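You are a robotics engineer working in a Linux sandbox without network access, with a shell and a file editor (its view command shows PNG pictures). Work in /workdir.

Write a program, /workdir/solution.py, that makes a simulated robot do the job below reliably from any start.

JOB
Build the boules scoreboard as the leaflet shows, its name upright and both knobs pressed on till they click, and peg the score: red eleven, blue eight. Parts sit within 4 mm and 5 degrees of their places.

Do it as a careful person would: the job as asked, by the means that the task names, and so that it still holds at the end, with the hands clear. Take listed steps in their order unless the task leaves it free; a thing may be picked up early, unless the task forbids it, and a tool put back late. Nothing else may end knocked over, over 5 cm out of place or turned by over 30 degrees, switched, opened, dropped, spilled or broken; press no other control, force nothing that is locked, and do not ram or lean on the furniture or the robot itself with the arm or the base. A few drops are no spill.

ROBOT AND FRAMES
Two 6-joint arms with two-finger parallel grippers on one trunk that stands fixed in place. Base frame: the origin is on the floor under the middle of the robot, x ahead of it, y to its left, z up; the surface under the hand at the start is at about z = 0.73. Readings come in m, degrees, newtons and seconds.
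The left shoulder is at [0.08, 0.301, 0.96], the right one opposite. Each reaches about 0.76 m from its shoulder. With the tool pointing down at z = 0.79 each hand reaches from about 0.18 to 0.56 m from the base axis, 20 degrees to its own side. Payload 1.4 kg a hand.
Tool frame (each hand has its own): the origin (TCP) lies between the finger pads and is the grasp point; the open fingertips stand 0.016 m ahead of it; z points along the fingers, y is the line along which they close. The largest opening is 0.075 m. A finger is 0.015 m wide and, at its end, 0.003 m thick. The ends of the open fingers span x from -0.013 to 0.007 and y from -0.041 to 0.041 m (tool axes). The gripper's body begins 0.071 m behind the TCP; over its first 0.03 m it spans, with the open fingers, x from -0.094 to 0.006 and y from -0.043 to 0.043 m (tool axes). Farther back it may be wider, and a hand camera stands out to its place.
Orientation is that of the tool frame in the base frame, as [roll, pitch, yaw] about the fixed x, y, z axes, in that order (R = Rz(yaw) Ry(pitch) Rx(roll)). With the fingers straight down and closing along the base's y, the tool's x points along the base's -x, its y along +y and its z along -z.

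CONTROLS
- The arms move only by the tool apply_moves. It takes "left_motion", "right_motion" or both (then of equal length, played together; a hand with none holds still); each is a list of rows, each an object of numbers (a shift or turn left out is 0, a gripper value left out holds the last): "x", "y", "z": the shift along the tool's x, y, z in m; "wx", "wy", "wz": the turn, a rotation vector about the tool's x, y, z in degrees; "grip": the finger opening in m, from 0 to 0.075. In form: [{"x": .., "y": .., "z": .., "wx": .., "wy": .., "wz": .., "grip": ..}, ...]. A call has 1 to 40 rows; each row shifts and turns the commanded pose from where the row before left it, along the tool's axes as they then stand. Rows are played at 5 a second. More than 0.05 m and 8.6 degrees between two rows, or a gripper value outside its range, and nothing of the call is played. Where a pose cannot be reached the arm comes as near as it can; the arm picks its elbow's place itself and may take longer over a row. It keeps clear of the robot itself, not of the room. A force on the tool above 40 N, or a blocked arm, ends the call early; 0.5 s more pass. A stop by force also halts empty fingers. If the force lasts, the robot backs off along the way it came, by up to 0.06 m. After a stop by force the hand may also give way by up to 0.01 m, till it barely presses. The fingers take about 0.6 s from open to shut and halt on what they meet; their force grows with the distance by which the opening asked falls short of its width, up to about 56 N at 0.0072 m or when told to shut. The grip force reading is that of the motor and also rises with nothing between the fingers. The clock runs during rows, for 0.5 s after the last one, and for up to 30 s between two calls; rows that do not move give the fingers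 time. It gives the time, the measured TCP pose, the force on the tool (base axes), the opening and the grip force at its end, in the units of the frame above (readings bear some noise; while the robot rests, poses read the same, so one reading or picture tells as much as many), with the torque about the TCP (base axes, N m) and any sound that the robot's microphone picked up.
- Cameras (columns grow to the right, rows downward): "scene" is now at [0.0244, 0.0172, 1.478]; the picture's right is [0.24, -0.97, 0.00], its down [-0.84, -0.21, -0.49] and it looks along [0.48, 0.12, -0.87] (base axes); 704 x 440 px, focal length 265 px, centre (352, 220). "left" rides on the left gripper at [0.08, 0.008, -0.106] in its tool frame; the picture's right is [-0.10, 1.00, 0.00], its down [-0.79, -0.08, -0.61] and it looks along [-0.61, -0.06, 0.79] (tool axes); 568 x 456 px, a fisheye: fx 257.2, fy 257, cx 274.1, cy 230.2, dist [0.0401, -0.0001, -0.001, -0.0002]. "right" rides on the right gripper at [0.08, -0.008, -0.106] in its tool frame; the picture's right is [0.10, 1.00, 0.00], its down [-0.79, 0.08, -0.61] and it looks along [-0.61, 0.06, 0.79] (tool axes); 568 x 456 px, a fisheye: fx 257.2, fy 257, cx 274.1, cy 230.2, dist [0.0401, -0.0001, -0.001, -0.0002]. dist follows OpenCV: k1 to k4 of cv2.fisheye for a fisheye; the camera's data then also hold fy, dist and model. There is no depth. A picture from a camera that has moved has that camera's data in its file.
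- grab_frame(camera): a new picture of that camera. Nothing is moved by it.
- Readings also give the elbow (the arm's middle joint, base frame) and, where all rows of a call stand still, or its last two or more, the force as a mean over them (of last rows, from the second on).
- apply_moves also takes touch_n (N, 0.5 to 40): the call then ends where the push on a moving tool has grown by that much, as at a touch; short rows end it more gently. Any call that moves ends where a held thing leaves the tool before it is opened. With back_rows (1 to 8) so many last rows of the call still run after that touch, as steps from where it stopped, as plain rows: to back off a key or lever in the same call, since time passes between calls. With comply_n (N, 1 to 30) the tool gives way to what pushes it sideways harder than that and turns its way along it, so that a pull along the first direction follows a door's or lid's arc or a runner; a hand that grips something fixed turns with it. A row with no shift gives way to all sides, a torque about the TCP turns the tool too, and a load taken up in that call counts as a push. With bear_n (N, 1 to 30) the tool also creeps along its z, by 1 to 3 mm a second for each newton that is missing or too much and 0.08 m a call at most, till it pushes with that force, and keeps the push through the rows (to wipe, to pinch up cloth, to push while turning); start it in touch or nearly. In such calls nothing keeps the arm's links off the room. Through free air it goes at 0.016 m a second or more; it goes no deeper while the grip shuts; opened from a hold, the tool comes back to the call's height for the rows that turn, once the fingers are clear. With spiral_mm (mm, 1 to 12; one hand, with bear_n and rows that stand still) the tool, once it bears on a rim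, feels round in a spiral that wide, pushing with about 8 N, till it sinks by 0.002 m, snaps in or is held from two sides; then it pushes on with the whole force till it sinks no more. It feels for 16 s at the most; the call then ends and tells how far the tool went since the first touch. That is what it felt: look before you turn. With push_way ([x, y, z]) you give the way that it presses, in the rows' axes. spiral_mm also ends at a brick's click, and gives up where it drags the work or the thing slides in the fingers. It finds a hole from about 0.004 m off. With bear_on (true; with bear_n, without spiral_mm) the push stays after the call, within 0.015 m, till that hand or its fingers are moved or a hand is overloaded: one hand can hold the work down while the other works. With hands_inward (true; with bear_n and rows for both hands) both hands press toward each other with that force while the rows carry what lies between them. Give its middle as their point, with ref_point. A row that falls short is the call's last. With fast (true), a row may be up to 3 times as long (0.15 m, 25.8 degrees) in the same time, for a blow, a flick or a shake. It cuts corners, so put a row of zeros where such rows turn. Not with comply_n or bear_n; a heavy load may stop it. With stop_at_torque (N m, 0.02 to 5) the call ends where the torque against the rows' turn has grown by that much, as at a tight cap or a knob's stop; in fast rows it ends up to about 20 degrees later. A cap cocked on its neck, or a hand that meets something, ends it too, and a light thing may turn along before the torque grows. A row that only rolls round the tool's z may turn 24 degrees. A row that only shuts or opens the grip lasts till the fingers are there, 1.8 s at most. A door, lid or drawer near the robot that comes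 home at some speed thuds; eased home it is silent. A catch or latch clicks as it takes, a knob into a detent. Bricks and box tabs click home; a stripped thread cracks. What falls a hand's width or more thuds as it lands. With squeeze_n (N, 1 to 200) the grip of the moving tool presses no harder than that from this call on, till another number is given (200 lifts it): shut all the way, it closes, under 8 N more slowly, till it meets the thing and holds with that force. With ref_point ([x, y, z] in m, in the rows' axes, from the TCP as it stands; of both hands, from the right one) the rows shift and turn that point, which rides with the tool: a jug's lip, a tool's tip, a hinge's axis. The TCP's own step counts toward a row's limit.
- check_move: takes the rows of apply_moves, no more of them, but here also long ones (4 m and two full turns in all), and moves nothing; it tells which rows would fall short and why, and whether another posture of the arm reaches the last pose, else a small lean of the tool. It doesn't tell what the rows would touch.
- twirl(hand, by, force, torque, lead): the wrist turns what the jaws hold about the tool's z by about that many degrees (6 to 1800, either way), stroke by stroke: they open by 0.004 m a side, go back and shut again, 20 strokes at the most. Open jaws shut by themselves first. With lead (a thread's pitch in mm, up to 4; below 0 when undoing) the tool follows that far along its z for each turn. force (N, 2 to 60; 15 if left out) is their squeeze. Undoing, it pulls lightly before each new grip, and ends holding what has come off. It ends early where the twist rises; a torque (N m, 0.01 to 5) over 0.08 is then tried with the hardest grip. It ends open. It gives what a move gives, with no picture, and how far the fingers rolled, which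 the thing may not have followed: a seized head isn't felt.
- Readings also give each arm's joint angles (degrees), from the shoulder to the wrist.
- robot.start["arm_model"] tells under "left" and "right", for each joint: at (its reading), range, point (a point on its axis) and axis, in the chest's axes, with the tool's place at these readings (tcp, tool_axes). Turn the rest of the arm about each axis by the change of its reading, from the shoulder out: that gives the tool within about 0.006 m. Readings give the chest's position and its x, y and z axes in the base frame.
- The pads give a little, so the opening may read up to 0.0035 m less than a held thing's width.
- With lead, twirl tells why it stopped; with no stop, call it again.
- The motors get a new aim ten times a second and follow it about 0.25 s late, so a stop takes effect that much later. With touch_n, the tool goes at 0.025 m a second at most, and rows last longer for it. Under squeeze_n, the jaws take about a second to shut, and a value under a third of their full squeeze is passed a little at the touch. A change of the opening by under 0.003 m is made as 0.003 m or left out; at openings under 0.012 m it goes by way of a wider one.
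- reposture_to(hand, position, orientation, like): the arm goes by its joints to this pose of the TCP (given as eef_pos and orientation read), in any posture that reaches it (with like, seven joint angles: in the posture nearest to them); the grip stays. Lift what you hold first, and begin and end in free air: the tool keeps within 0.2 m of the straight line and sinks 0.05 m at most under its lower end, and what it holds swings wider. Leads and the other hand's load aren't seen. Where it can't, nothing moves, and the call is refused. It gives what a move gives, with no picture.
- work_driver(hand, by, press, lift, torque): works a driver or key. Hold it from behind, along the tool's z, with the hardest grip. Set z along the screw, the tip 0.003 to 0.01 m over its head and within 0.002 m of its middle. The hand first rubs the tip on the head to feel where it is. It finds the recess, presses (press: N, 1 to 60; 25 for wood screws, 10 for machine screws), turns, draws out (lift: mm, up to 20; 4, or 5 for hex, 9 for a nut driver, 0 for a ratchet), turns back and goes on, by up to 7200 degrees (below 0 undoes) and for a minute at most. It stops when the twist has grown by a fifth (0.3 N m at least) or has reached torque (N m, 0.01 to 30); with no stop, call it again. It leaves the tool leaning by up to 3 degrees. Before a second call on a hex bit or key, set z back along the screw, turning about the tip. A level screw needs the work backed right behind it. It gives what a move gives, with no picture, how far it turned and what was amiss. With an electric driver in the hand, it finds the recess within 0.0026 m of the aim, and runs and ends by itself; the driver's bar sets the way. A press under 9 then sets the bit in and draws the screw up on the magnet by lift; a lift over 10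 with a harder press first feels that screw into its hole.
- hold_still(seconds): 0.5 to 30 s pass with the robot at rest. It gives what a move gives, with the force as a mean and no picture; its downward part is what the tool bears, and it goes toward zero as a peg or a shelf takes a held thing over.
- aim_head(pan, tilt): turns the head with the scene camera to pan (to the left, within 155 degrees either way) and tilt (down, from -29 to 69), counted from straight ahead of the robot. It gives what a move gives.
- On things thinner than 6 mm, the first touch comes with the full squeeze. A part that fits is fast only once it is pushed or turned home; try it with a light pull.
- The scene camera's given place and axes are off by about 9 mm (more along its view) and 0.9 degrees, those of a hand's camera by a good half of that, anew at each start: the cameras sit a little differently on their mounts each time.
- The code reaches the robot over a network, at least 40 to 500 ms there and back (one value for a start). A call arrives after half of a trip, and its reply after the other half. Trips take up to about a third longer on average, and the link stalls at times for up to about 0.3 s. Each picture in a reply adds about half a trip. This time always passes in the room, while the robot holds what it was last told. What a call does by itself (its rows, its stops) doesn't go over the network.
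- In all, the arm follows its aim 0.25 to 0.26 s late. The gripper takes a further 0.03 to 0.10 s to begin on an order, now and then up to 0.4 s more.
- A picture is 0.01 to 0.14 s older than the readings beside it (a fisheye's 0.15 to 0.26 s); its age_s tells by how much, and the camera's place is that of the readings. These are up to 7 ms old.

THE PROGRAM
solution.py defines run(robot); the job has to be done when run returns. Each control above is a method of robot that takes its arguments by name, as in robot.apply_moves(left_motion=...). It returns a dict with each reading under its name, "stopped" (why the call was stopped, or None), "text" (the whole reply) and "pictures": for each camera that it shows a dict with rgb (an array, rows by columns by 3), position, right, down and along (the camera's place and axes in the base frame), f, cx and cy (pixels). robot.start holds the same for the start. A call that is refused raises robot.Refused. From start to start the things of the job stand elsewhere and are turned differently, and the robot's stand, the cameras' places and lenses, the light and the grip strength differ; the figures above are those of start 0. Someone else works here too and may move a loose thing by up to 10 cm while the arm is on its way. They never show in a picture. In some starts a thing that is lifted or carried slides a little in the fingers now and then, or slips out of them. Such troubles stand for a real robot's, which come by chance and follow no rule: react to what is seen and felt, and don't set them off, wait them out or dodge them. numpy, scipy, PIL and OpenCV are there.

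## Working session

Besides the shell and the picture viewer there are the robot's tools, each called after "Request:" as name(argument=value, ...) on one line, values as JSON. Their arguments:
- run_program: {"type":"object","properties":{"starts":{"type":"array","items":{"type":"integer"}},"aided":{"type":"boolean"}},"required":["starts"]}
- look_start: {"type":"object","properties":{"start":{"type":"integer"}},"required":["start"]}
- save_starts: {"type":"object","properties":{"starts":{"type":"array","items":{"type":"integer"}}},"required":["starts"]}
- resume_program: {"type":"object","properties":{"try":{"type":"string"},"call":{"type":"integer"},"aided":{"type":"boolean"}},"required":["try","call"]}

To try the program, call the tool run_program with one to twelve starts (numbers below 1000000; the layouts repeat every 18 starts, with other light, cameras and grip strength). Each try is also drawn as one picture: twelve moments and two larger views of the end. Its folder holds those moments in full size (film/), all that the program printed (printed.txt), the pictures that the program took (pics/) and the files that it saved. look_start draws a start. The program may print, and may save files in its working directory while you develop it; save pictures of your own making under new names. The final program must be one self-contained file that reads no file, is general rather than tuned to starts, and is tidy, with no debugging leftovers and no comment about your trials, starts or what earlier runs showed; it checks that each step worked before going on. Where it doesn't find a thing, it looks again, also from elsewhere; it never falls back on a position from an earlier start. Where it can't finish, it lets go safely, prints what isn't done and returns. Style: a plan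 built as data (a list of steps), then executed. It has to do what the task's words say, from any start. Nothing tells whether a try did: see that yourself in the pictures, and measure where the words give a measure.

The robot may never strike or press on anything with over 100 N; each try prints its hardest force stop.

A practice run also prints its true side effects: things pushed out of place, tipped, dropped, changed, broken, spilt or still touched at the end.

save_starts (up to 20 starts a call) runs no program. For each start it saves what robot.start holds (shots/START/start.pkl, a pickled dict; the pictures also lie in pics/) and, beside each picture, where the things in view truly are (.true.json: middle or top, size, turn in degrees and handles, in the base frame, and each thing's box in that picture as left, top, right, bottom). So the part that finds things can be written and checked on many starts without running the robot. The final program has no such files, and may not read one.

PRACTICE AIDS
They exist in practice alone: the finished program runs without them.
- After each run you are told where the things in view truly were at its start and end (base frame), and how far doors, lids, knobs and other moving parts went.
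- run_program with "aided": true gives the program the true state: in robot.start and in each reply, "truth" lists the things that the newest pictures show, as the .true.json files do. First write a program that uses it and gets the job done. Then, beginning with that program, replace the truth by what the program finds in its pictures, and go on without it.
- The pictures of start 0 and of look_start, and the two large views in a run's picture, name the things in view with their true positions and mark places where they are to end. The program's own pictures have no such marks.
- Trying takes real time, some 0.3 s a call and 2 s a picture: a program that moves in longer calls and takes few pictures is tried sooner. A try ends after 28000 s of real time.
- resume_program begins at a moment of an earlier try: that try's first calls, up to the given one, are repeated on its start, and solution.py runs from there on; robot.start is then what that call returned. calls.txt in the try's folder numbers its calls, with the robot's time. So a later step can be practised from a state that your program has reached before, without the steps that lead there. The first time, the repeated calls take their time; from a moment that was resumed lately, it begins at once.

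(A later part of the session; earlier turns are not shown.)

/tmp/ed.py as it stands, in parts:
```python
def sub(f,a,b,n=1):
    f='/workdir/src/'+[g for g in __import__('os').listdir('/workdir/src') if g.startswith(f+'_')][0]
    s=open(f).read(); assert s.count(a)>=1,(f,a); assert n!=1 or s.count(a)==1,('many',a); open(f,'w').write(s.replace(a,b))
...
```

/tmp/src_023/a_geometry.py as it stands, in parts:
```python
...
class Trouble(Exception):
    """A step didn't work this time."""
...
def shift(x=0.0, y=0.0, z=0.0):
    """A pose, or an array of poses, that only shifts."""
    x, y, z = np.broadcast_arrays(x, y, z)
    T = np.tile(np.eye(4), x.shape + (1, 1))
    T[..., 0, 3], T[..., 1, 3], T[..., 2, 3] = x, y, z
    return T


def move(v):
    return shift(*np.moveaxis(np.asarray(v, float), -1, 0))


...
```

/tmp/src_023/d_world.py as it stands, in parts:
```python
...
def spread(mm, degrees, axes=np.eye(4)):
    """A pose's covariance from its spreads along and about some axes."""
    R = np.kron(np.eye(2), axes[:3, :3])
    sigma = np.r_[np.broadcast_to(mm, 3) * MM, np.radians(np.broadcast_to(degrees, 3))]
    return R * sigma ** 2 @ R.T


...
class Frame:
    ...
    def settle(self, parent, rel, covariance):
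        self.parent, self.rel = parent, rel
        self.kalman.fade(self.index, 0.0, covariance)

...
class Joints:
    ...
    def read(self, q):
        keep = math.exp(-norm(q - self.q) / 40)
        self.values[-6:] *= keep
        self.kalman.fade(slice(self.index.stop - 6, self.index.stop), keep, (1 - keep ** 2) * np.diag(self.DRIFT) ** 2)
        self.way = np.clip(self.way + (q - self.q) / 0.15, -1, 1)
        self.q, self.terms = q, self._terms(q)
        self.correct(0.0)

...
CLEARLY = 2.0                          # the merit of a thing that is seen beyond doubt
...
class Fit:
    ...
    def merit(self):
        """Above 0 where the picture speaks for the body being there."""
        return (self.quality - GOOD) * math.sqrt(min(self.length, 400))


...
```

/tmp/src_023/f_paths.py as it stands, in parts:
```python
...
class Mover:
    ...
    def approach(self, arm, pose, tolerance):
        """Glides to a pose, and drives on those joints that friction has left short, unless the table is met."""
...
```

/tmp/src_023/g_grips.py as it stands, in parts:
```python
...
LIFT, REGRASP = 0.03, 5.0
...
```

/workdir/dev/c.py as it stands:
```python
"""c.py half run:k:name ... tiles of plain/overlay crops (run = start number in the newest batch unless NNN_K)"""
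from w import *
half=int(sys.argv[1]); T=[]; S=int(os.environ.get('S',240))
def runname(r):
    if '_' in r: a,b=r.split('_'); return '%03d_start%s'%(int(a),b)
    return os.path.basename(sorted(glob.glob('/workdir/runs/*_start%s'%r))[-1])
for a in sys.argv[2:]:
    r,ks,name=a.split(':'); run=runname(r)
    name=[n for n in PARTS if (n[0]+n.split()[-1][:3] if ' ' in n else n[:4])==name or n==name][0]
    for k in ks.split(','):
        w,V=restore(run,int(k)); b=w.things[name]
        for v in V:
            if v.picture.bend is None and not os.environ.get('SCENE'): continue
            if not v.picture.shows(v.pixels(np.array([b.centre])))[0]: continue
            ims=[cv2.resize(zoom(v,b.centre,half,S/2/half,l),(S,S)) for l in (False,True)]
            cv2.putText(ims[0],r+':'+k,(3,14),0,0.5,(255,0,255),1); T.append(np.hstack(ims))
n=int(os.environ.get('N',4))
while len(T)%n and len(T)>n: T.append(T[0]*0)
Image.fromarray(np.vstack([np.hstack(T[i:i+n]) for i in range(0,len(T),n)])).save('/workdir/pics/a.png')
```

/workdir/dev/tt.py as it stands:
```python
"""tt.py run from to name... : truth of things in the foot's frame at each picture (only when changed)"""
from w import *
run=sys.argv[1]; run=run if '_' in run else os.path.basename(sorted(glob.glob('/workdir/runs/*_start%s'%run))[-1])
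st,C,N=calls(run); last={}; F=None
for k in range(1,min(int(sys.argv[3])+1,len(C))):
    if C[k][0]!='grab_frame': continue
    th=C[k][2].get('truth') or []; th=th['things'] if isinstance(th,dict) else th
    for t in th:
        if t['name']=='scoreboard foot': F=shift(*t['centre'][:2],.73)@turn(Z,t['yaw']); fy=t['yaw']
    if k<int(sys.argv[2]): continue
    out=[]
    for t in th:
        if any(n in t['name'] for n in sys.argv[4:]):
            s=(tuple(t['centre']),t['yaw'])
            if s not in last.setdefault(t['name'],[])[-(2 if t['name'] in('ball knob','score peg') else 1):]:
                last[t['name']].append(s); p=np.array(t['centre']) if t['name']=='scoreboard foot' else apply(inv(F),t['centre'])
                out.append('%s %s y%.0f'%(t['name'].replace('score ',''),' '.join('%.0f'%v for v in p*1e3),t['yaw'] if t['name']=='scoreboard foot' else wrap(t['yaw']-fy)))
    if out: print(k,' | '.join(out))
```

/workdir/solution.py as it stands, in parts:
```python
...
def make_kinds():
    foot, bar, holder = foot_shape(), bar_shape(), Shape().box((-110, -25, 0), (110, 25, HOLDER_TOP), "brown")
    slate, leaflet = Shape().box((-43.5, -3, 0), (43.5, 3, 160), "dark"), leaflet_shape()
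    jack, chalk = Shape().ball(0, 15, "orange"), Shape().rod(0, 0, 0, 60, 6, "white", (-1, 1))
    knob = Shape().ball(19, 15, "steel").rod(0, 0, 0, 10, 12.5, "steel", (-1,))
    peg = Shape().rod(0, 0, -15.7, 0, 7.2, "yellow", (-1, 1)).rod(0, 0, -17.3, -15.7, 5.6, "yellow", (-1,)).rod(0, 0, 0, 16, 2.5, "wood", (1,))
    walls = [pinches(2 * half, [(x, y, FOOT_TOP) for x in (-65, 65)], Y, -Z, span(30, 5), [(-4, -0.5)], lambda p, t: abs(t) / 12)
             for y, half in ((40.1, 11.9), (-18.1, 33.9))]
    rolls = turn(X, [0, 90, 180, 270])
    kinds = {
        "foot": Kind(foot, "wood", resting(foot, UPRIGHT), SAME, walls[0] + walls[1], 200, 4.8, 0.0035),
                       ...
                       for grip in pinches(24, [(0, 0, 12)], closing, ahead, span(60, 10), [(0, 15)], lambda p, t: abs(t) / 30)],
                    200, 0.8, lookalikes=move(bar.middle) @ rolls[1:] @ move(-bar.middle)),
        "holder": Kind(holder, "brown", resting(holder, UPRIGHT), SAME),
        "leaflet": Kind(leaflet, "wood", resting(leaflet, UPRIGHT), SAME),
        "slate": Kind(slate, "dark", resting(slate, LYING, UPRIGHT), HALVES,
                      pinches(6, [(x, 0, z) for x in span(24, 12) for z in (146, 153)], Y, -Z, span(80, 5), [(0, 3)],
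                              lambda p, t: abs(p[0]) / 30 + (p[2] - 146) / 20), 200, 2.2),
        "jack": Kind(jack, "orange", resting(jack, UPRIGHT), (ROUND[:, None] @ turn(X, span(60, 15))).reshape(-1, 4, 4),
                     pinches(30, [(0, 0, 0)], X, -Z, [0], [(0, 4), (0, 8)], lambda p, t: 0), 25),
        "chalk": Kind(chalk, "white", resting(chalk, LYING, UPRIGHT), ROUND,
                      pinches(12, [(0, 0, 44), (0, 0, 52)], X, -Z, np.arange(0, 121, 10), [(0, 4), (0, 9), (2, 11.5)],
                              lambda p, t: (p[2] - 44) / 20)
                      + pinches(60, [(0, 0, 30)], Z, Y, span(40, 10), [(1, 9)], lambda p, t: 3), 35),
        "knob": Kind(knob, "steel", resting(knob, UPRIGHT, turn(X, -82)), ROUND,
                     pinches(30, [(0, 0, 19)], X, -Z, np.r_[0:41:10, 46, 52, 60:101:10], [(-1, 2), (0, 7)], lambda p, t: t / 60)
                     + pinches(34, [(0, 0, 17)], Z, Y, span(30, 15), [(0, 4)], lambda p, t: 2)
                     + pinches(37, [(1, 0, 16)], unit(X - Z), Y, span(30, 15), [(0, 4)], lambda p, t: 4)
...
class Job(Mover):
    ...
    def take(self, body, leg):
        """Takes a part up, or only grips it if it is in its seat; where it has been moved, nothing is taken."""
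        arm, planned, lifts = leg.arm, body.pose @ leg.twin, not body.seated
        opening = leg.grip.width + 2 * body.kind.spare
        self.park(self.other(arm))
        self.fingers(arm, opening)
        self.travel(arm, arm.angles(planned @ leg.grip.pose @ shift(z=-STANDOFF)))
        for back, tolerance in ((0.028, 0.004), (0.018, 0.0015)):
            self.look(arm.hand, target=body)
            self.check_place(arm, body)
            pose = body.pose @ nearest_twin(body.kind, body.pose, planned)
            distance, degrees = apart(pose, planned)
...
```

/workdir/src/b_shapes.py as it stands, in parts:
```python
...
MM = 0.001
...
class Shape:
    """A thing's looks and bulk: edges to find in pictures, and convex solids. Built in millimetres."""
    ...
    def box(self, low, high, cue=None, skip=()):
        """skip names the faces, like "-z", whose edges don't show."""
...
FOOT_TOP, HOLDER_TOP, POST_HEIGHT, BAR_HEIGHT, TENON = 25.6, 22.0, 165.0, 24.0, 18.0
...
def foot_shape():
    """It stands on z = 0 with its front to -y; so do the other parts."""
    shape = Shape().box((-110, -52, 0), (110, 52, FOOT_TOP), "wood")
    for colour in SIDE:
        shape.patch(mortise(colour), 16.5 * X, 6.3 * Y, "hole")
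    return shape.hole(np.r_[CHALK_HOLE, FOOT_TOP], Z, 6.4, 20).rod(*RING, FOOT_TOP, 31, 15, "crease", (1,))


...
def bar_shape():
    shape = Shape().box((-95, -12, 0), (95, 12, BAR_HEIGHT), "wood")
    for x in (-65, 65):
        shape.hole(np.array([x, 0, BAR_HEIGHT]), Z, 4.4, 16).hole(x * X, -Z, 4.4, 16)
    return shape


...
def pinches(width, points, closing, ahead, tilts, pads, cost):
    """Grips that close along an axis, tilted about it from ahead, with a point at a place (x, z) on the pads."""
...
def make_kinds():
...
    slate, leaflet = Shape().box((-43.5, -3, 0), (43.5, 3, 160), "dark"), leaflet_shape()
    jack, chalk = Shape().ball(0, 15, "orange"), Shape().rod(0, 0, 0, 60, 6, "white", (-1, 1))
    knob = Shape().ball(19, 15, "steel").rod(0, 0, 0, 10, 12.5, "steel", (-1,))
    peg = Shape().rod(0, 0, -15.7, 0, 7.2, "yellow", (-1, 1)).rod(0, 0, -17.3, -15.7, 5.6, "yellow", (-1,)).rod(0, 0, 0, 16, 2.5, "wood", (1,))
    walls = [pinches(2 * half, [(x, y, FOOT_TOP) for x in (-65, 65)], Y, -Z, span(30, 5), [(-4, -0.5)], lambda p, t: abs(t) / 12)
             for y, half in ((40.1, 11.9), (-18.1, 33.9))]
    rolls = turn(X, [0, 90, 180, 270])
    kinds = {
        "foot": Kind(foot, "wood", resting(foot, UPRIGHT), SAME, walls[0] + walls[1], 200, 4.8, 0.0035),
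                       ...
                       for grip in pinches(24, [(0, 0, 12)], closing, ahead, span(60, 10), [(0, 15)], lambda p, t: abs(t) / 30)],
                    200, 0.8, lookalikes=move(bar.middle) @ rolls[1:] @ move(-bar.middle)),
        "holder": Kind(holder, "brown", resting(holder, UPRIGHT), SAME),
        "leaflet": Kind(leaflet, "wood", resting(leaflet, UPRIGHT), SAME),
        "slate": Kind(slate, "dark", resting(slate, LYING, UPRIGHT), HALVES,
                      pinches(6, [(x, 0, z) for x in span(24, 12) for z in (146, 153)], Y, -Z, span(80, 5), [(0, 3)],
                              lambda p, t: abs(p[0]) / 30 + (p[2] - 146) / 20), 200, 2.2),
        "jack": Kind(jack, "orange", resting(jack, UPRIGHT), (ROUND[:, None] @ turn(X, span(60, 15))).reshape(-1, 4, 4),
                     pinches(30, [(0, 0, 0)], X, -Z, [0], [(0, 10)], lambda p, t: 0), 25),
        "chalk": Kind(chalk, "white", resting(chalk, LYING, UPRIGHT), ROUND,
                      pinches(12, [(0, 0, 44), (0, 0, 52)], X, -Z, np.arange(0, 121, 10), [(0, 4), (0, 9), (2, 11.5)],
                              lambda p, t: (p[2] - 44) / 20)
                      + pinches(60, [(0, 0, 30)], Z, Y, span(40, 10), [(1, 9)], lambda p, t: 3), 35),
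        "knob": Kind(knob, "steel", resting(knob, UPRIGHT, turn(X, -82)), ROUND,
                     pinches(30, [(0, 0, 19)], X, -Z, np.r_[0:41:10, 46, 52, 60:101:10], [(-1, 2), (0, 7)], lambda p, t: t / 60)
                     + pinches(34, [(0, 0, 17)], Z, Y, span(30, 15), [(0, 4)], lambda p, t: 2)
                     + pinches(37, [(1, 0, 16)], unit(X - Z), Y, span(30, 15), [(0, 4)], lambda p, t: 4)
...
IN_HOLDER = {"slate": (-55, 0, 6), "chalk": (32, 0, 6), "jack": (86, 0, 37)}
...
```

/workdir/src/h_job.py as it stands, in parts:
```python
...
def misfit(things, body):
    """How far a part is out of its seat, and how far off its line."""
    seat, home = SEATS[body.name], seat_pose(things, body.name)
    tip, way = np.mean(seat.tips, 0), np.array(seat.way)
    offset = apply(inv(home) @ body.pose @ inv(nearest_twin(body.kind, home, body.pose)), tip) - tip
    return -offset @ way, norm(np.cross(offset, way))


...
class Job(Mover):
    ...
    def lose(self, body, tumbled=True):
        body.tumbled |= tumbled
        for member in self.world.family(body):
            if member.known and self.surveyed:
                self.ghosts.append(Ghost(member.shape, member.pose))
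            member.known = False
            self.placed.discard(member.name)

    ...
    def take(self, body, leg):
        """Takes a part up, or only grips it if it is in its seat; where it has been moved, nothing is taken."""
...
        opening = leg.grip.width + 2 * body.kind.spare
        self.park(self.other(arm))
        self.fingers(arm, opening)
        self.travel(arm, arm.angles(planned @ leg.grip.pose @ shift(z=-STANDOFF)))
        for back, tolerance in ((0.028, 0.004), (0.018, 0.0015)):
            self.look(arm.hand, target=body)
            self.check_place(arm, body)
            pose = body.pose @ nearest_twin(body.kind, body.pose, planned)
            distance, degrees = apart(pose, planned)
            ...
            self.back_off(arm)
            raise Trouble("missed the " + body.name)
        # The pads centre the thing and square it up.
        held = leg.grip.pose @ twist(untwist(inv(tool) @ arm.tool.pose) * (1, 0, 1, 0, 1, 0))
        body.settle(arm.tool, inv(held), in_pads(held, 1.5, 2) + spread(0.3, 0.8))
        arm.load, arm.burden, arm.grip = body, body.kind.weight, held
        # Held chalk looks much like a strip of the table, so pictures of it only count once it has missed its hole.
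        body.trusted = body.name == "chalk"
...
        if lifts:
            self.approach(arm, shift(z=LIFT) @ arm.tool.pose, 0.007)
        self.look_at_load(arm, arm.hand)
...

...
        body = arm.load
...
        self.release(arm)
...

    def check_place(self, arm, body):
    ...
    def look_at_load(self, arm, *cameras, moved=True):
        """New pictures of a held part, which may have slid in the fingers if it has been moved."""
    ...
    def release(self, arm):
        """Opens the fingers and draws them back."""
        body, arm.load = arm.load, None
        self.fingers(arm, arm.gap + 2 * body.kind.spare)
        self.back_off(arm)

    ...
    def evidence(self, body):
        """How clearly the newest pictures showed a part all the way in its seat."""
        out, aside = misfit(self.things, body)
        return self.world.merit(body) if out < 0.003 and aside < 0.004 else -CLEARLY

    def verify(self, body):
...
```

```bash
cd /workdir; cat /tmp/ed.py; diff -rq src /tmp/src_023 && echo same; python - <<'E'
exec(open('/tmp/ed.py').read())
sub('b','''    foot, bar, holder = foot_shape(), bar_shape(), Shape().box((-110, -25, 0), (110, 25, HOLDER_TOP), "brown")
''','''    foot, bar = foot_shape(), bar_shape()
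    holder = Shape().box((-110, -25, 0), (110, 25, HOLDER_TOP), "brown").box((71, -15, HOLDER_TOP), (101, 15, 27.5))
''')
sub('b','''pinches(30, [(0, 0, 0)], X, -Z, [0], [(0, 4), (0, 8)], lambda p, t: 0), 25)''','''pinches(30, [(0, 0, 0)], X, -Z, [0], [(0, 10)], lambda p, t: 0), 25)''')
sub('h','''        arm, planned, lifts = leg.arm, body.pose @ leg.twin, not body.seated
''','''        arm, planned, base, lifts = leg.arm, body.pose @ leg.twin, body.parent, not body.seated
''')
sub('h','''        if lifts:
            self.approach(arm, shift(z=LIFT) @ arm.tool.pose, 0.007)
        self.look_at_load(arm, arm.hand)
''','''        shown = lifts and base and self.world.merit(base) > CLEARLY
        if lifts:
            self.approach(arm, shift(z=LIFT) @ arm.tool.pose, 0.007)
        self.look_at_load(arm, arm.hand)
        if shown and self.world.merit(base) < -CLEARLY:
            self.put_back(arm, tool, base)

    def put_back(self, arm, tool, holder):
        """Lowers the holder that has come up with a part, and lets go of both."""
        body = arm.load
        self.approach(arm, tool, 0.003)
        body.settle(holder, move(np.array(IN_HOLDER[body.name]) * MM), spread(1.5, 2))
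        self.release(arm)
        self.lose(holder, tumbled=False)
        raise Trouble("the holder came up with the " + body.name)
''')
E
cat dev/build.sh; ls dev; cat dev/x4* 2>/dev/null | head -60
```

```text
def sub(f,a,b,n=1):
    f='/workdir/src/'+[g for g in __import__('os').listdir('/workdir/src') if g.startswith(f+'_')][0]
    s=open(f).read(); assert s.count(a)>=1,(f,a); assert n!=1 or s.count(a)==1,('many',a); open(f,'w').write(s.replace(a,b))
def cut(f,a,z,b):
    """replaces from a up to (not including) z"""
    f='/workdir/src/'+[g for g in __import__('os').listdir('/workdir/src') if g.startswith(f+'_')][0]
    s=open(f).read(); assert s.count(a)==1,(f,a,s.count(a)); i=s.index(a); j=s.index(z,i+1) if z else len(s); open(f,'w').write(s[:i]+b+s[j:])
same
#!/bin/bash
cd /workdir
if [ -n "$1" ]; then cat src/[a-z]_*.py dev/trace.py dev/$1.py > solution.py; else cat src/[a-z]_*.py > solution.py; fi
python -c "import solution" && rm -rf __pycache__
C004.pkl
allstarts.pkl
an2.py
ba.py
ba004.pkl
build.sh
c.py
cam.py
dv.py
dv2.py
ex1.py
ex2.py
exlib.py
f
faces.py
fake.py
fall.py
fing.pkl
fing.py
flip.py
fo.py
fr.py
hb.py
hb.sh
hb2.py
hb3.py
hb4.py
hs.py
inh.py
k.py
k1.py
k2.py
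k3.py
kb.py
kb0.py
kin.py
layouts.pkl
lib.py
logwrap.py
mk.py
mklay.py
mont.py
nm.py
off.py
pg.py
q.py
s.py
selfmap.py
shape.py
site_t.py
sites.py
slides.py
slips.py
sm.py
sm2.py
src_t.py
stat.pkl
survey.py
t.py
t1.py
t10.py
t11.py
t12.py
t13.py
t2.py
t3.py
t4.py
t5.py
t6.py
t7.py
t8.py
t9.py
tr
trace.py
tt.py
u1.py
u10.py
u11.py
u12.py
u13.py
u14.py
u15.py
u2.py
u3.py
u4.py
u5.py
u6.py
u7.py
u8.py
u9.py
v.py
w.py
w0.py
x1.py
x2.py
x3.py
x4.py

def experiment(robot):
    job = Job(World(robot)); w = job.world; bar = w.things['name bar']
    job.survey()
    while not job.knows_all(): job.find()
    job.table = Table(w); job.table.site = w.things['foot'].pose
    check = World.turns_out_otherwise
    for rolls in (1, 2):
        World.turns_out_otherwise = lambda *a: False
        U = np.eye(4)
        for k in range(rolls):
            # pretend, so that it is rolled the wrong way
            bar.rel = bar.rel @ bar.kind.lookalikes[0]
            if k: 
                pass
            try: job.bring('name bar', aside=True)
            except Trouble as e: say('TROUBLE', e)
        World.turns_out_otherwise = check
        job.lose(bar); say('NOW RECOVER')
        for k in range(6):
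            try:
                if not bar.known: job.find()
                say('UP', bar.pose[2, 2])
                if bar.pose[2, 2] > 0.7: break
                job.bring('name bar', aside=True)
            except Trouble as e: say('TROUBLE', e)
        views = job.watch(bar.centre, 0.08)
        say('READS', [[round(v.speaks_for(bar, bar.pose @ T), 1) for v in views] for T in [np.eye(4), *bar.kind.lookalikes]])
    job.stand_down()
```

```bash
cd /workdir; cat runs/023_start138/printed.txt | cut -c1-200; grep -n "slate\|site\|make room\|clear_site" runs/023_start138/trace.txt | grep -v " look " | cut -c1-200 | head -60
```

```text
slide the slate between the posts: no grip takes the slate to its place
slide the slate between the posts: no grip takes the slate to its place
slide the slate between the posts: no grip takes the slate to its place
The board is built and the score is pegged.
28:  31   59  532  site [0.46 0.12] -119.99999999999999
117: 200  371  969  clear_site
142: 243  476 1106  place slate
143: 243  476 1106   bring slate False
144: 243  476 1107    take slate right grip [ -2.   0. 148.] z[ 0.82  0.   -0.57]
156: 275  530 1145    insert slate short 30 strength 13
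163: 295  574 1192     enter slate short 30 strength 13
169: 306  599 1225     withdraw slate short 30 strength 13
177: 326  634 1263     enter slate short 30 strength 13
195: 359  688 1334     verify slate
197: 362  689 1339      observe left   thing=slate
511:1027 1920 2649   verify slate
513:1030 1924 2653    observe left   thing=slate
515:1035 1929 2659    observe right   thing=slate
519:1043 1938 2669  place slate
520:1043 1938 2669   bring slate False
521:1043 1938 2669    verify slate
523:1046 1941 2674     observe left   thing=slate
525:1051 1946 2679     observe right   thing=slate
527:1058 1960 2691    ! bring NoGrip('no grip takes the slate to its place')
528:1058 1960 2691   ! place NoGrip('no grip takes the slate to its place')
529:1058 1960 2691  place slate
530:1058 1960 2691   bring slate False
531:1058 1960 2691    verify slate
533:1061 1963 2696     observe left   thing=slate
535:1066 1973 2705     observe right   thing=slate
537:1071 1977 2710    ! bring NoGrip('no grip takes the slate to its place')
538:1071 1977 2710   ! place NoGrip('no grip takes the slate to its place')
539:1071 1977 2710  place slate
540:1071 1977 2710   bring slate False
541:1071 1977 2710    verify slate
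543:1074 1981 2714     observe left   thing=slate
545:1079 1985 2719     observe right   thing=slate
547:1084 1989 2725    ! bring NoGrip('no grip takes the slate to its place')
548:1084 1989 2725   ! place NoGrip('no grip takes the slate to its place')
549:1084 1989 2725  place slate
550:1084 1989 2725   bring slate False
551:1084 1989 2725    verify slate
553:1087 1992 2729     observe left   thing=slate
555:1092 1998 2735     observe right   thing=slate
```

```bash
cd /workdir; sed -n '142,200p;505,570p' runs/023_start138/trace.txt | grep -v "stir\|glide\|settle" | cut -c1-250; cd dev; python tt.py 138 355 362 slate; python tt.py 138 1024 1030 slate
```

```text
 243  476 1106  place slate
 243  476 1106   bring slate False
 243  476 1107    take slate right grip [ -2.   0. 148.] z[ 0.82  0.   -0.57]
 246  484 1112     fingers 22.0 -> 21.8 force 0
 252  497 1121     look right foot 81 rpos 79 bpos 89 hold 94 nbar 67 slat 91 leaf 80 skno 79 fpeg 71 speg 78
 258  508 1128     look right foot 72 rpos 84 bpos 87 hold 94 nbar 71 slat 92 leaf 75 skno 86 fpeg 76 speg 67
 271  526 1139     fingers 0.0 -> 5.6 force 55
 275  530 1145     look right foot 76 rpos 76 bpos 82 hold 94 nbar 67 slat 80 leaf 77 fpeg 57 speg 69 slate off [144.65 142.88   5.8 ] rot [ 0.87 -1.08 39.41]
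 275  530 1145    insert slate short 30 strength 13
 281  551 1165     observe left   
 286  559 1176     look left,right foot 81 rpos 82/88 bpos 73 hold 84 slat 88/92 leaf 77/79 jack 68 chal 62 skno 75 slate off [ -3.92  -0.73 188.89] rot [ 0.2   1.35 -0.06]
 291  566 1186     look left,right foot 84 rpos 85/81 bpos 73 hold 84 slat 88/90 leaf 76/77 jack 67 chal 49 fkno 60 skno 72 slate off [  0.31   0.22 168.28] rot [ 0.03 -0.6  -0.04]
 295  574 1192     enter slate short 30 strength 13
 304  592 1217      look left,right foot 86 rpos 80/88 bpos 73 hold 82 slat 83/93 leaf 77/78 jack 69 chal 57 fkno 70 skno 70 slate off [  2.69  -0.96 163.13] rot [-0.04 -0.39 -0.46]
 306  599 1225     withdraw slate short 30 strength 13
 308  601 1227     observe left   
 313  610 1239     look left,right foot 62 rpos 86/88 bpos 57 hold 88 nbar 66 slat 88/81 leaf 68 jack 10 chal 80 skno 55 fpeg 57 speg 61 slate off [  0.94   3.35 184.65] rot [ 0.56  0.77 -1.  ]
 318  616 1247     look left,right foot 66 rpos 85/80 bpos 60 hold 83 nbar 69 slat 86/81 leaf 72 chal 70 fkno 76 skno 59 fpeg 60 speg 67 slate off [ -1.07   0.63 178.47] rot [0.3  0.53 0.  ]
 326  634 1263     enter slate short 30 strength 13
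 335  652 1290      look left,right foot 62 rpos 86/83 bpos 59 hold 87 nbar 70 slat 87/77 leaf 76 fkno 64 skno 59 fpeg 56 speg 69 slate off [  1.87  -0.18 162.63] rot [-0.12 -0.37  0.04]
 356  683 1331     look left,right foot 67/91 rpos 80 bpos 45/64 nbar 68 slat 73 leaf 84 fkno 81 skno 49 fpeg 65 speg 61 slate off [-1.25  0.22 30.92] rot [0.01 0.34 0.07]
 356  683 1331     release right
 357  685 1333      fingers 21.6 -> 21.6 force 0
 359  688 1334     verify slate
 362  689 1339      look left,right foot 65/87 rpos 82/59 bpos 51/76 hold 81 nbar 68 slat 63 leaf 82 jack 21 chal 79 fkno 84 skno 59 fpeg 60 speg 68 slate off [ 0.01 -0.03 -0.83] rot [-0.27  0.5  -0.43]
 362  689 1339      observe left   thing=slate
 367  698 1348      look left,right foot 63/92 rpos 93/59 bpos 81/78 nbar 75 slat 85 leaf 80 skno 64 fpeg 65 speg 75 slate off [ 0.08 -0.04 -0.02] rot [ 0.04  0.02 -0.84]
 367  698 1348  place name bar
 367  698 1348   bring name bar False
1008 1876 2614     verify second peg
1011 1877 2618      look left,right foot 73/74 rpos 85 bpos 79/92 hold 83/95 nbar 85/87 slat 87 leaf 91/72 jack 83/53 chal 88/80 fkno 68/79 skno 89 fpeg 76 speg 70/60 second peg off [ 0.68 -2.1  -0.68] rot [-0.43  0.01 -0.39]
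1011 1877 2618  inspect
1017 1898 2630   observe left  
1019 1905 2635   observe right  
1027 1920 2649   look left,right,scene foot 55/83/67 rpos 74/85 bpos 78/31 hold 68 nbar 65/74 slat 72 leaf 88/80/89 jack 84/68 chal 75/76 fkno 85/81 skno 84/92 fpeg 63/67 speg 68/78
1027 1920 2649   verify slate
1030 1924 2653    look left,right foot 52/83 rpos 79 bpos 78/44 hold 70 nbar 57/32 slat 65 leaf 88/77 jack 86/71 chal 83/75 fkno 85 skno 78/94 fpeg 70/54 speg 78/74
1030 1924 2653    observe left   thing=slate
1035 1929 2659    look left,right foot 50/81 rpos 70 bpos 80/45 hold 72 nbar 58/30 slat 46 leaf 88/79 jack 85/72 chal 82/75 fkno 64/87 skno 83/88 fpeg 61/59 speg 85/75
1035 1929 2659    observe right   thing=slate
1040 1935 2665    look left,right foot 56/76 rpos 70/41! bpos 84/89 hold 75 nbar 62/82 slat 47/79 leaf 88/81 jack 83/68 chal 85/89 fkno 70/76 skno 86/90 fpeg 62/72 speg 83/83
1040 1935 2665   verify name bar
1043 1938 2669    look left,right foot 58/79 rpos 70/41 bpos 84/88 hold 76 nbar 66/83 slat 82/68 leaf 87/84 jack 85/67 chal 89/88 fkno 67/80 skno 83/94 fpeg 63/74 speg 81/85 slate off [-6.4   0.08 -0.11] rot [ 0.83 -0.23 -0.93]
1043 1938 2669  place slate
1043 1938 2669   bring slate False
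1043 1938 2669    verify slate
1046 1941 2674     look left,right foot 64/82 rpos 69/42 bpos 85/87 hold 75 nbar 65/82 slat 45/72 leaf 88/79 jack 87/67 chal 88/85 fkno 70/80 skno 85/90 fpeg 63/72 speg 86/88 slate off [-6.67  0.27 -0.08] rot [ 0.85 -0.2  -1.5 ]
1046 1941 2674     observe left   thing=slate
1051 1946 2679     look left,right foot 61/80 rpos 78/42 bpos 88/87 hold 79 nbar 66/84 slat 52/76 leaf 86/79 jack 89/68 chal 88/84 fkno 51/77 skno 87/95 fpeg 66/70 speg 79/86 slate off [-6.62  0.27 -0.06] rot [ 0.84 -0.14 -1.35]
1051 1946 2679     observe right   thing=slate
1058 1960 2691     look left,right foot 61/65 rpos 80/75 bpos 87/92 hold 76 nbar 68/59 slat 54/78 leaf 87/79 jack 92 chal 90 fkno 58/76 skno 82/77 fpeg 67 speg 82 slate off [-6.39 -0.04  0.03] rot [ 0.93  0.13 -1.03]
1058 1960 2691    ! bring NoGrip('no grip takes the slate to its place')
1058 1960 2691   ! place NoGrip('no grip takes the slate to its place')
1058 1960 2691  place slate
1058 1960 2691   bring slate False
1058 1960 2691    verify slate
1061 1963 2696     look left,right foot 59/66 rpos 79/74 bpos 88/93 hold 77 nbar 72/64 slat 51/81 leaf 87/77 jack 89 chal 88 fkno 60/65 skno 79/91 fpeg 66 speg 83 slate off [-6.58 -0.15  0.09] rot [ 1.39  0.07 -1.14]
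1061 1963 2696     observe left   thing=slate
1066 1973 2705     look left,right foot 60/72 rpos 69/74 bpos 80/91 nbar 64/61 slat 65 leaf 75 jack 88 chal 82 fkno 71/77 skno 66/85 fpeg 74 speg 74 slate off [-5.74 -0.6  -0.53] rot [-0.19  0.36 -1.49]
1066 1973 2705     observe right   thing=slate
1071 1977 2710     look left,right foot 63/67 rpos 71/85 bpos 82/82 nbar 57/65 slat 62/66 leaf 77 jack 91 chal 85 fkno 75/75 skno 79/81 fpeg 68 speg 73 slate off [-5.07  0.02 -0.34] rot [-0.15  0.32 -1.42]
1071 1977 2710    ! bring NoGrip('no grip takes the slate to its place')
1071 1977 2710   ! place NoGrip('no grip takes the slate to its place')
1071 1977 2710  place slate
1071 1977 2710   bring slate False
1071 1977 2710    verify slate
1074 1981 2714     look left,right foot 66/70 rpos 71/83 bpos 86/89 nbar 61/58 slat 72/69 leaf 76 jack 92 chal 88 fkno 76/82 skno 81/77 fpeg 72 speg 73 slate off [-4.84  0.06 -0.35] rot [-0.06  0.23 -1.08]
1074 1981 2714     observe left   thing=slate
1079 1985 2719     look left,right foot 64/70 rpos 74/83 bpos 85/90 nbar 67/60 slat 67/71 leaf 76 jack 86 chal 78 fkno 88/76 skno 82/76 fpeg 68 speg 71 slate off [-4.44  0.04 -0.37] rot [-0.01  0.19 -0.3 ]
1079 1985 2719     observe right   thing=slate
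1084 1989 2724     look left,right foot 63/67 rpos 76/87 bpos 83/87 nbar 63/80 slat 53/76 leaf 78 jack 91 chal 83 fkno 93/89 skno 70 fpeg 62 speg 70 slate off [-4.02  0.01 -0.45] rot [0.08 0.1  0.65]
1084 1989 2725    ! bring NoGrip('no grip takes the slate to its place')
1084 1989 2725   ! place NoGrip('no grip takes the slate to its place')
1084 1989 2725  place slate
1084 1989 2725   bring slate False
1084 1989 2725    verify slate
1087 1992 2729     look left,right foot 67/67 rpos 77/91 bpos 85/91 nbar 62/79 slat 56/77 leaf 73 jack 92 chal 84 fkno 81/94 skno 66 fpeg 73 speg 73 slate off [-4.11  0.01 -0.48] rot [0.07 0.11 0.57]
1087 1992 2729     observe left   thing=slate
1092 1998 2735     look left,right foot 83/64 rpos 85/89 bpos 66/91 nbar 77/76 slat 75 leaf 75 jack 90 chal 76 fkno 90/93 skno 59 fpeg 83 speg 69 slate off [-4.05  0.11 -0.45] rot [0.05 0.12 0.55]
1092 1998 2735     observe right   thing=slate
1097 2004 2741     look left,right foot 76/53 rpos 89/91 bpos 66/83 nbar 80/81 slat 88 leaf 80 jack 89 chal 76 fkno 85 skno 61/92 fpeg 89 speg 64 slate off [-3.96  0.18 -0.42] rot [0.04 0.11 0.53]
1097 2004 2741  inspect
1105 2030 2756   observe left  
1107 2037 2760   observe right  
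1115 2053 2773   look left,right,scene foot 50/62/66 rpos 72/80 bpos 80/84/57 hold 68/92 nbar 76/63 slat 89 leaf 90/81/93 jack 84/90 chal 85/86 skno 56 fpeg 70/77 speg 77/86
1115 2053 2773   verify first knob
1118 2056 2778    look left,right foot 54/62 rpos 73/83 bpos 81/86 hold 69/92 nbar 74/63 slat 89 leaf 90/83 jack 84/89 chal 85/81 skno 60 fpeg 64/80 speg 79/86
1118 2056 2778   verify second knob
1121 2059 2782    look left,right foot 59/64 rpos 73/82 bpos 81/86 hold 66/92 nbar 77/63 slat 89 leaf 90/83 jack 83/87 chal 82/79 skno 52 fpeg 67/83 speg 81/86
1121 2059 2782  stand_down
355 slate -1 23 137 y0 | slate holder 183 196 13 y38
361 slate -2 22 106 y0
1025 slate -0 22 106 y0 | slate holder 184 197 13 y38
```

```bash
cd /workdir; python - <<'E'
exec(open('/tmp/ed.py').read())
sub('h','''        """How clearly the newest pictures showed a part all the way in its seat."""
        out, aside = misfit(self.things, body)
        return self.world.merit(body) if out < 0.003 and aside < 0.004 else -CLEARLY
''','''        """How clearly the newest pictures showed a part all the way in its seat; the posts hide the slate's sides."""
        out, aside = misfit(self.things, body)
        return self.world.merit(body) if out < 0.003 and aside < (0.008 if body.name == "slate" else 0.004) else -CLEARLY
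''')
E
cat runs/023_start137/printed.txt | cut -c1-200; grep -n "take \|put \|! place\|site\|insert \|lose\|search.*True" runs/023_start137/trace.txt | cut -c1-170 | head -70
```

```text
make room for the board: no grip moves the second knob
press the left knob on till it clicks: no clear way
press the left knob on till it clicks: something stops the fingers before the first knob
press the right knob on till it clicks: missed the second knob
stand the chalk in its hole: the chalk isn't home
stand the chalk in its hole: the chalk isn't home
The board is built and the score is pegged.
4:  10   15   17   search red post True [436.02 504.89]
5:  10   15   18   search blue post True [440.7  401.86]
7:  10   15   19   search name bar True [417.41  80.43]
8:  10   15   19   search leaflet True [715.4  210.76]
9:  10   15   20   search first knob True [393.58 228.87]
10:  10   15   20   search second knob True [700.74  29.32]
11:  10   15   21   search first peg True [357.9   81.81]
12:  10   15   22   search second peg True [ 388.95 -102.22]
14:  17   29   44   lose foot tumbled=False
15:  17   29   44   lose holder tumbled=False
16:  17   29   44   lose second knob tumbled=False
17:  17   29   44   lose first peg tumbled=False
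18:  17   29   50   search foot True [544.47 221.04]
19:  17   29   60   search holder True [553.99 -86.37]
21:  17   29   64   search first peg True [356.58  78.29]
23:  24   44   84   lose second knob tumbled=False
24:  24   44   87   search second knob True [696.4   22.21]
26:  31   52  456  site [ 0.44 -0.03] -100.0
27:  31   52  456  clear_site
30:  31   52  462     take name bar right grip [-3.  0. 20.] z[ 0.34  0.   -0.94]
40:  51  113  521     put right 
52:  70  143  560     take first peg left grip [  0.  11. -13.] z[ 0.   -0.87  0.5 ]
65:  98  187  612     put left 
76: 113  212  648     take second peg right grip [  0.  10. -15.] z[ 0.   -0.77  0.64]
87: 135  250  690     put right 
98: 150  270  717    take foot left grip [-69. -18.  25.] z[ 0.  0. -1.]
109: 172  307  758    put left 
121: 191  335  806    take red post left grip [ 3. -8. 77.] z[ 0.    0.97 -0.26]
133: 215  365  841    insert red post short 0 strength 11
150: 253  434  970  clear_site
153: 253  434  974     take second knob left grip [ 0. -6. 23.] z[ 0.    0.79 -0.62]
168: 285  490 1145     put left 
177: 302  545 1200    lose second knob tumbled=False
178: 302  545 1200    ! place NoGrip('no grip moves the second knob')
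179: 302  545 1200   ! clear_site NoGrip('no grip moves the second knob')
184: 308  550 1207   search second knob True [416.64 612.55]
187: 308  550 1208    take blue post left grip [-3. -8. 77.] z[ 0.    0.97 -0.26]
197: 326  576 1230    insert blue post short 0 strength 13
216: 358  634 1312    take slate right grip [ -2.   0. 155.] z[ 0.71  0.   -0.71]
228: 386  681 1347    insert slate short 20 strength 23
256: 438  760 1450    take name bar right grip [ 4.  0. 19.] z[-0.5   0.   -0.87]
266: 460  797 1474    insert name bar short 0 strength 33
288: 502  866 1552    take first knob left grip [ 0. -3. 25.] z[ 0.    0.5  -0.87]
289: 502  866 1565     ! take NoWay('no clear way')
291: 502  866 1565   ! place NoWay('no clear way')
294: 502  866 1565    take first knob right grip [ 0. -3. 25.] z[ 0.    0.5  -0.87]
305: 531  925 1601     ! take Trouble('something stops the fingers before the first knob')
307: 531  925 1601   ! place Trouble('something stops the fingers before the first knob')
310: 531  925 1601    take first knob left grip [ 0. -2. 21.] z[ 0.    0.34 -0.94]
320: 553  963 1628    insert first knob short 0 strength 35
348: 601 1025 1726    take second knob left grip [ 0.  1. 21.] z[ 0.  0. -1.]
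359: 627 1071 1766    put left 
368: 642 1098 1792    take second knob right grip [ 0. -3. 25.] z[ 0.    0.5  -0.87]
378: 667 1150 1827     lose second knob
380: 669 1153 1829     ! take Trouble('missed the second knob')
382: 669 1153 1829   ! place Trouble('missed the second knob')
387: 677 1165 1853   search second knob True [353.88 231.64]
390: 677 1165 1858    take second knob left grip [ 0. -6. 23.] z[ 0.    0.79 -0.62]
401: 703 1221 1899    put left 
412: 724 1251 1927    take second knob right grip [ 0. -3. 25.] z[ 0.    0.5  -0.87]
423: 754 1310 1966    insert second knob short 0 strength 28
450: 802 1374 2053    take chalk right grip [ 0. -3. 47.] z[ 0.    0.77 -0.64]
461: 830 1423 2086    insert chalk short 0 strength 15
486: 881 1514 2229     ! insert Trouble("the chalk isn't home")
488: 881 1514 2229   ! place Trouble("the chalk isn't home")
491: 881 1514 2230    take chalk left grip [ 0. -3. 47.] z[ 0.    0.77 -0.64]
502: 905 1555 2265    insert chalk short 0 strength 14
520: 938 1603 2348     ! insert Trouble("the chalk isn't home")
522: 938 1603 2348   ! place Trouble("the chalk isn't home")
525: 938 1603 2349    take chalk right grip [ 0. -3. 47.] z[ 0.    0.64 -0.77]
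```

```bash
cd /workdir; sed -n '150,184p;288,308p;368,381p' runs/023_start137/trace.txt | cut -c1-190; cd dev; python tt.py 137 500 535 knob | cut -c1-150;  python tt.py 137 640 680 knob | cut -c1-150
```

```text
 253  434  970  clear_site
 253  434  970   place second knob aside=True
 253  434  970    bring second knob True
 253  434  974     take second knob left grip [ 0. -6. 23.] z[ 0.    0.79 -0.62]
 258  451  988      fingers 46.0 -> 45.6 force 0
 262  460  999      look left hold 83 nbar 88 slat 79 leaf 86 chal 59 skno 72
 264  466 1003      settle 2 miss [ 1.5  2.1 -0.8] deg 0.39 trim [ 0.2 -0.3  0.7 -0.6 -0.   0.1]
 266  467 1006      look left hold 63 nbar 77 slat 88 leaf 86 skno 83
 272  481 1018      settle 6 miss [1.6 1.2 0.8] deg 0.16 trim [-0.1 -0.6  1.  -0.6  0.   0. ]
 274  483 1019      glide miss [1.6 2.3 1.8] deg 0.5 
 276  484 1020      glide miss [ 1.3  0.4 -0.5] deg 0.2 
 278  485 1020      glide miss [-2.7  1.2 -7.5] deg 0.8 
 280  486 1021      glide miss [-0.4 -0.1 -1.7] deg 0.1 
 281  487 1022      fingers 0.0 -> 27.9 force 56
 283  489 1025      glide miss [ 3.  -1.3  4.1] deg 0.7 
 285  490 1027      look left hold 94 nbar 83 leaf 79 skno 84 
 285  490 1088     ! bring NoGrip('no grip moves the second knob')
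 285  490 1088    set_down left
 285  490 1145     put left 
 291  534 1189      look left bpos 72 leaf 85 skno 90 
 293  538 1193      settle 2 miss [ 2.7  0.3 -0.5] deg 0.10 trim [-0.1 -0.3  0.6 -0.2 -0.  -0.2]
 295  539 1194      glide miss [-0.6 -1.8 -0.6] deg 0.5 
 297  540 1195      relax 
 297  540 1195      release left
 298  542 1196       fingers 43.9 -> 43.9 force 0
 300  544 1198       glide miss [-0.4 -0.4 -4.5] deg 0.4 
 302  545 1200      look left bpos 77 leaf 87 skno 52
 302  545 1200    lose second knob tumbled=False
 302  545 1200    ! place NoGrip('no grip moves the second knob')
 302  545 1200   ! clear_site NoGrip('no grip moves the second knob')
 302  545 1200  find
 302  545 1200   observe left  
 304  549 1202   observe right  
 308  550 1207   look left,right,scene foot 84 rpos 59 bpos 43/71 hold 91 nbar 91 slat 87 leaf 96/75 jack 73 chal 47 fkno 73 fpeg 49 speg 56
 308  550 1207   search second knob True [416.64 612.55]
 502  866 1552    take first knob left grip [ 0. -3. 25.] z[ 0.    0.5  -0.87]
 502  866 1565     ! take NoWay('no clear way')
 502  866 1565    ! bring NoWay('no clear way')
 502  866 1565   ! place NoWay('no clear way')
 502  866 1565  place first knob
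 502  866 1565   bring first knob False
 502  866 1565    take first knob right grip [ 0. -3. 25.] z[ 0.    0.5  -0.87]
 507  888 1577     fingers 46.0 -> 46.2 force 0
 511  898 1585     look right leaf 81 fkno 66 fpeg 57
 513  903 1587     settle 2 miss [-0.  -1.7  0.3] deg 0.36 trim [ 0.1  0.1 -0.1 -0.3  0.1  0.2]
 515  904 1589     look right leaf 79 fkno 80 fpeg 61
 521  917 1596     settle 6 miss [ 2.2 -0.2  3.7] deg 0.42 trim [-0.   0.2  0.4 -0.6  0.1  0.1]
 523  919 1597     glide miss [ 0.9 -2.  -0.7] deg 0.2 
 525  920 1598     glide miss [ 0.2 -2.9 -3. ] deg 0.3 
 527  921 1598     glide miss [-3.4 -2.  -6. ] deg 1.0 
 529  922 1599     glide miss [-2.1 -2.5 -6.3] deg 0.7 
 531  925 1601     glide miss [-0.8 -0.7 -4.3] deg 0.4 
 531  925 1601     ! take Trouble('something stops the fingers before the first knob')
 531  925 1601    ! bring Trouble('something stops the fingers before the first knob')
 531  925 1601   ! place Trouble('something stops the fingers before the first knob')
 531  925 1601  place first knob
 642 1098 1792    take second knob right grip [ 0. -3. 25.] z[ 0.    0.5  -0.87]
 645 1106 1797     fingers 46.0 -> 46.2 force 0
 651 1126 1810     look right leaf 77 skno 57
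 653 1130 1813     settle 2 miss [-0.5  1.2  2.9] deg 0.23 trim [-0.  -0.   0.5 -0.5  0.1  0.1]
 655 1132 1815     look right leaf 82 skno 59
 661 1145 1823     settle 6 miss [-0.3  1.1  1.4] deg 0.17 trim [-0.   0.   0.3 -0.5  0.   0. ]
 663 1147 1824     glide miss [-0.9 -1.2 -0.6] deg 0.3 
 665 1148 1825     glide miss [ 0.2  0.3 -0.8] deg 0.3 
 666 1149 1826     fingers 0.0 -> 35.7 force 56
 667 1150 1827     fingers 46.0 -> 45.9 force 0
 667 1150 1827     lose second knob
 669 1153 1829     glide miss [-1.4 -2.5 -3.2] deg 0.5 
 669 1153 1829     ! take Trouble('missed the second knob')
 669 1153 1829    ! bring Trouble('missed the second knob')
501 ball knob -625 -117 14 y42 | ball knob -240 -86 17 y-106
642 ball knob -240 -125 14 y-1 | ball knob -65 22 232 y-132
675 ball knob -238 -122 14 y-3
```

```bash
cd /workdir; sed -n '461,545p' runs/023_start137/trace.txt | sed -E 's/ (foot|rpos|bpos|hold|nbar|slat|leaf|jack|fkno|skno|fpeg|speg) [0-9!\/]+//g' | cut -c1-170; cd dev; python tt.py 137 830 990 chalk | cut -c1-150 | paste -sd' ' | fold -w 200
```

```text
 830 1423 2086    insert chalk short 0 strength 15
 834 1440 2104     observe left   
 841 1453 2121     look left,right chalk off [-1.75 -6.47 38.48] rot [ 0.03 -0.23  0.43]
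 843 1458 2126     settle 2 miss [-1.   0.7  0. ] deg 0.28 trim [-0.2  0.   0.1 -0.3 -0.1 -0. ]
 846 1460 2130     look left,right chalk off [-0.04 -0.34 27.89] rot [-0.02 -0.26  0.06]
 846 1460 2130     settle 0 miss [-0.3  0.1  2.9] deg 0.27 trim [-0.2  0.   0.1 -0.3 -0.1 -0. ]
 848 1464 2134     glide miss [ 0.2 -0.4  0.6] deg 0.3 tip [ 0.3  0.  16.6] rot [-0.3  0.   0. ]
 848 1464 2134     enter chalk short 0 strength 15
 850 1470 2148      stir 1.0N r2 tip [ 0.7 -0.8 16.4] rot [-0.5 -0.2  0.2]
 852 1476 2161      stir 1.5N r3 tip [ 0.8 -1.  15.2] rot [-0.8 -0.4  0.2]
 854 1481 2175      stir 1.0N r2 tip [ 0.7 -1.4 13.8] rot [-0.7 -0.1  0.2]
 857 1482 2180      look left,right chalk off [ 0.92 -1.33 13.73] rot [-0.74  0.04  0.02]
 859 1486 2186      glide miss [-0.8 -0.6  1.1] deg 0.5 tip [ 0.8 -1.1  6.3] rot [-0.5  0.  -0. ]
 861 1488 2189      glide miss [-0.8 -0.7  2.3] deg 0.2 tip [ 0.8 -0.8 -0.7] rot [-0.2 -0.  -0.1]
 863 1493 2203      stir 1.7N r0 tip [ 1.2 -1.2 -1. ] rot [-0.5 -0.3 -0.2]
 865 1494 2206     relax tip [ 1.2 -1.  -0.6] rot [-0.3 -0.2 -0.2]
 865 1494 2206     release right
 866 1495 2208      fingers 26.5 -> 26.9 force 0
 868 1498 2210      glide miss [1.2 0.7 0.5] deg 0.1 
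 868 1498 2210     verify chalk
 871 1499 2213      look left,right chal 57/70 chalk off [ 0.63 -0.63  6.94] rot [0.35 0.29 0.  ]
 871 1499 2213      observe left   thing=chalk
 876 1504 2219      look left,right chal 50/69 chalk off [ 0.94 -0.61  6.88] rot [0.29 0.18 0.  ]
 876 1504 2219      observe right   thing=chalk
 881 1514 2229      look left,right chal 50/69 chalk off [ 1.03 -0.74  6.78] rot [0.22 0.23 0.  ]
 881 1514 2229     ! insert Trouble("the chalk isn't home")
 881 1514 2229    ! bring Trouble("the chalk isn't home")
 881 1514 2229   ! place Trouble("the chalk isn't home")
 881 1514 2229  place chalk
 881 1514 2229   bring chalk False
 881 1514 2230    take chalk left grip [ 0. -3. 47.] z[ 0.    0.77 -0.64]
 886 1530 2240     fingers 28.0 -> 28.2 force 0
 890 1538 2248     look left chal 65 chalk off [ 1.15 -0.77  6.68] rot [0.18 0.18 0.  ]
 892 1543 2251     settle 2 miss [ 0.  -1.6 -0.6] deg 0.33 trim [-0.1 -0.2  0.4 -0.4  0.1 -0.1]
 894 1544 2253     look left chal 65 chalk off [ 1.15 -0.77  6.65] rot [0.19 0.21 0.  ]
 896 1548 2256     settle 2 miss [ 0.1 -0.6  0.4] deg 0.08 trim [-0.1 -0.2  0.5 -0.6 -0.  -0.2]
 898 1550 2257     glide miss [-0.3  1.2 -1.6] deg 0.6 
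 900 1551 2258     glide miss [ 0.4 -1.6  0.7] deg 0.6 
 902 1552 2259     glide miss [-0.5 -0.5 -0.4] deg 0.3 
 903 1554 2261     fingers 0.0 -> 10.5 force 33
 905 1555 2264     look left chalk off [ 0.7  -1.25  6.6 ] rot [ 0.24  0.38 -0.29]
 905 1555 2265    insert chalk short 0 strength 14
 905 1555 2265     enter chalk short 0 strength 14
 907 1558 2271      glide miss [ 0.7 -0.3  8.1] deg 0.6 tip [0.5 1.1 5.1] rot [ 0.5 -0.3 -0.2]
 909 1559 2275      glide miss [ 0.7 -0.9  8.4] deg 0.6 tip [1.1 1.2 5.5] rot [ 0.5 -0.4 -0.1]
 911 1565 2289      stir 1.5N r1 tip [0.6 1.  5.7] rot [ 0.2 -0.5 -0.4]
 913 1570 2300      stir 2.0N r1 tip [0.1 0.8 5.6] rot [-0.2 -0.3 -0.1]
 915 1576 2312      stir 2.5N r1 tip [-0.8  0.5  5.1] rot [-0.  -0.3 -0.1]
 918 1577 2318      look left,right chalk off [-0.5   0.54  6.06] rot [ 0.18 -0.34 -0.27]
 920 1579 2322     relax tip [-0.2  0.9  6.2] rot [ 0.2 -0.4 -0.4]
 920 1579 2322     release left
 921 1580 2323      fingers 26.5 -> 26.9 force 0
 923 1582 2326      glide miss [ 2.5 -0.2  0.3] deg 0.6 
 923 1582 2326     verify chalk
 926 1583 2329      look left,right chal 64 chalk off [ 0.14 -0.09 10.52] rot [-0.49 -0.8  -0.  ]
 926 1583 2329      observe left   thing=chalk
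 931 1591 2337      look left,right chal 57 chalk off [ 0.01 -0.04 10.49] rot [ 0.04 -0.82  0.  ]
 931 1591 2337      observe right   thing=chalk
 938 1603 2348      look left,right chal 59/55 chalk off [-0.    0.09 10.26] rot [-0.13 -0.64  0.  ]
 938 1603 2348     ! insert Trouble("the chalk isn't home")
 938 1603 2348    ! bring Trouble("the chalk isn't home")
 938 1603 2348   ! place Trouble("the chalk isn't home")
 938 1603 2348  place chalk
 938 1603 2348   bring chalk False
 938 1603 2349    take chalk right grip [ 0. -3. 47.] z[ 0.    0.64 -0.77]
 943 1619 2358     fingers 28.0 -> 26.9 force 0
 949 1633 2369     look right chal 68 chalk off [-2.01 -0.82  8.38] rot [ 1.15 -0.49  0.01]
 951 1637 2371     settle 2 miss [-2.1  0.2 -0.4] deg 0.50 trim [-0.2 -0.2  0.3 -0.6  0.2 -0.3]
 953 1638 2373     look right chal 68 chalk off [-2.54 -0.9   6.88] rot [0.61 0.43 0.02]
 959 1650 2380     settle 6 miss [0.8 1.  0.7] deg 0.44 trim [-0.1 -0.1  0.3 -0.7  0.1 -0. ]
 961 1651 2381     glide miss [-1.5 -0.3  1.6] deg 0.5 
 963 1652 2381     glide miss [-0.3 -0.1 -1. ] deg 0.3 
 964 1653 2383     fingers 0.0 -> 10.5 force 33
 966 1654 2387     look right chalk off [-1.71 -1.83  6.15] rot [0.35 0.   0.32]
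 966 1654 2388    insert chalk short 0 strength 15
 966 1654 2388     enter chalk short 0 strength 15
 968 1657 2394      glide miss [-1.4  2.4  8.7] deg 0.5 tip [-1.9 -1.6  5.8] rot [ 0.3 -0.2  0.3]
 970 1663 2408      stir 1.5N r1 tip [-0.5 -1.9  5.5] rot [ 0.1 -0.1  0.6]
 972 1668 2420      stir 2.0N r1 tip [-0.4 -2.   5.6] rot [0.1 0.  0.6]
 974 1674 2432      stir 2.5N r1 tip [-1.2 -1.6  6.5] rot [-0.  -0.   0.2]
 977 1675 2437      look left,right chalk off [-0.84 -1.86  6.17] rot [-0.05 -0.09  0.21]
 979 1677 2441     relax tip [-0.7 -1.9  6.2] rot [-0.  -0.2  0.4]
 979 1677 2441     release right
 980 1678 2443      fingers 26.5 -> 26.9 force 0
 982 1680 2445      glide miss [ 1.9 -2.5 -1.2] deg 0.5 
830 chalk stick 72 126 64 y-2 840 chalk stick 23 -33 76 y-30 845 chalk stick 25 -26 66 y-30 856 chalk stick 26 -27 52 y-30 870 chalk stick 26 -27 37 y-30 917 chalk stick 24 -25 37 y-30 925 chalk stick
 24 -26 37 y-30 966 chalk stick 25 -25 37 y-29 984 chalk stick 25 -26 37 y-29
```

```bash
cd /workdir/dev; N=3 S=260 python c.py 40 137:871,881,926,953:chal
```

```text
(no output)
```

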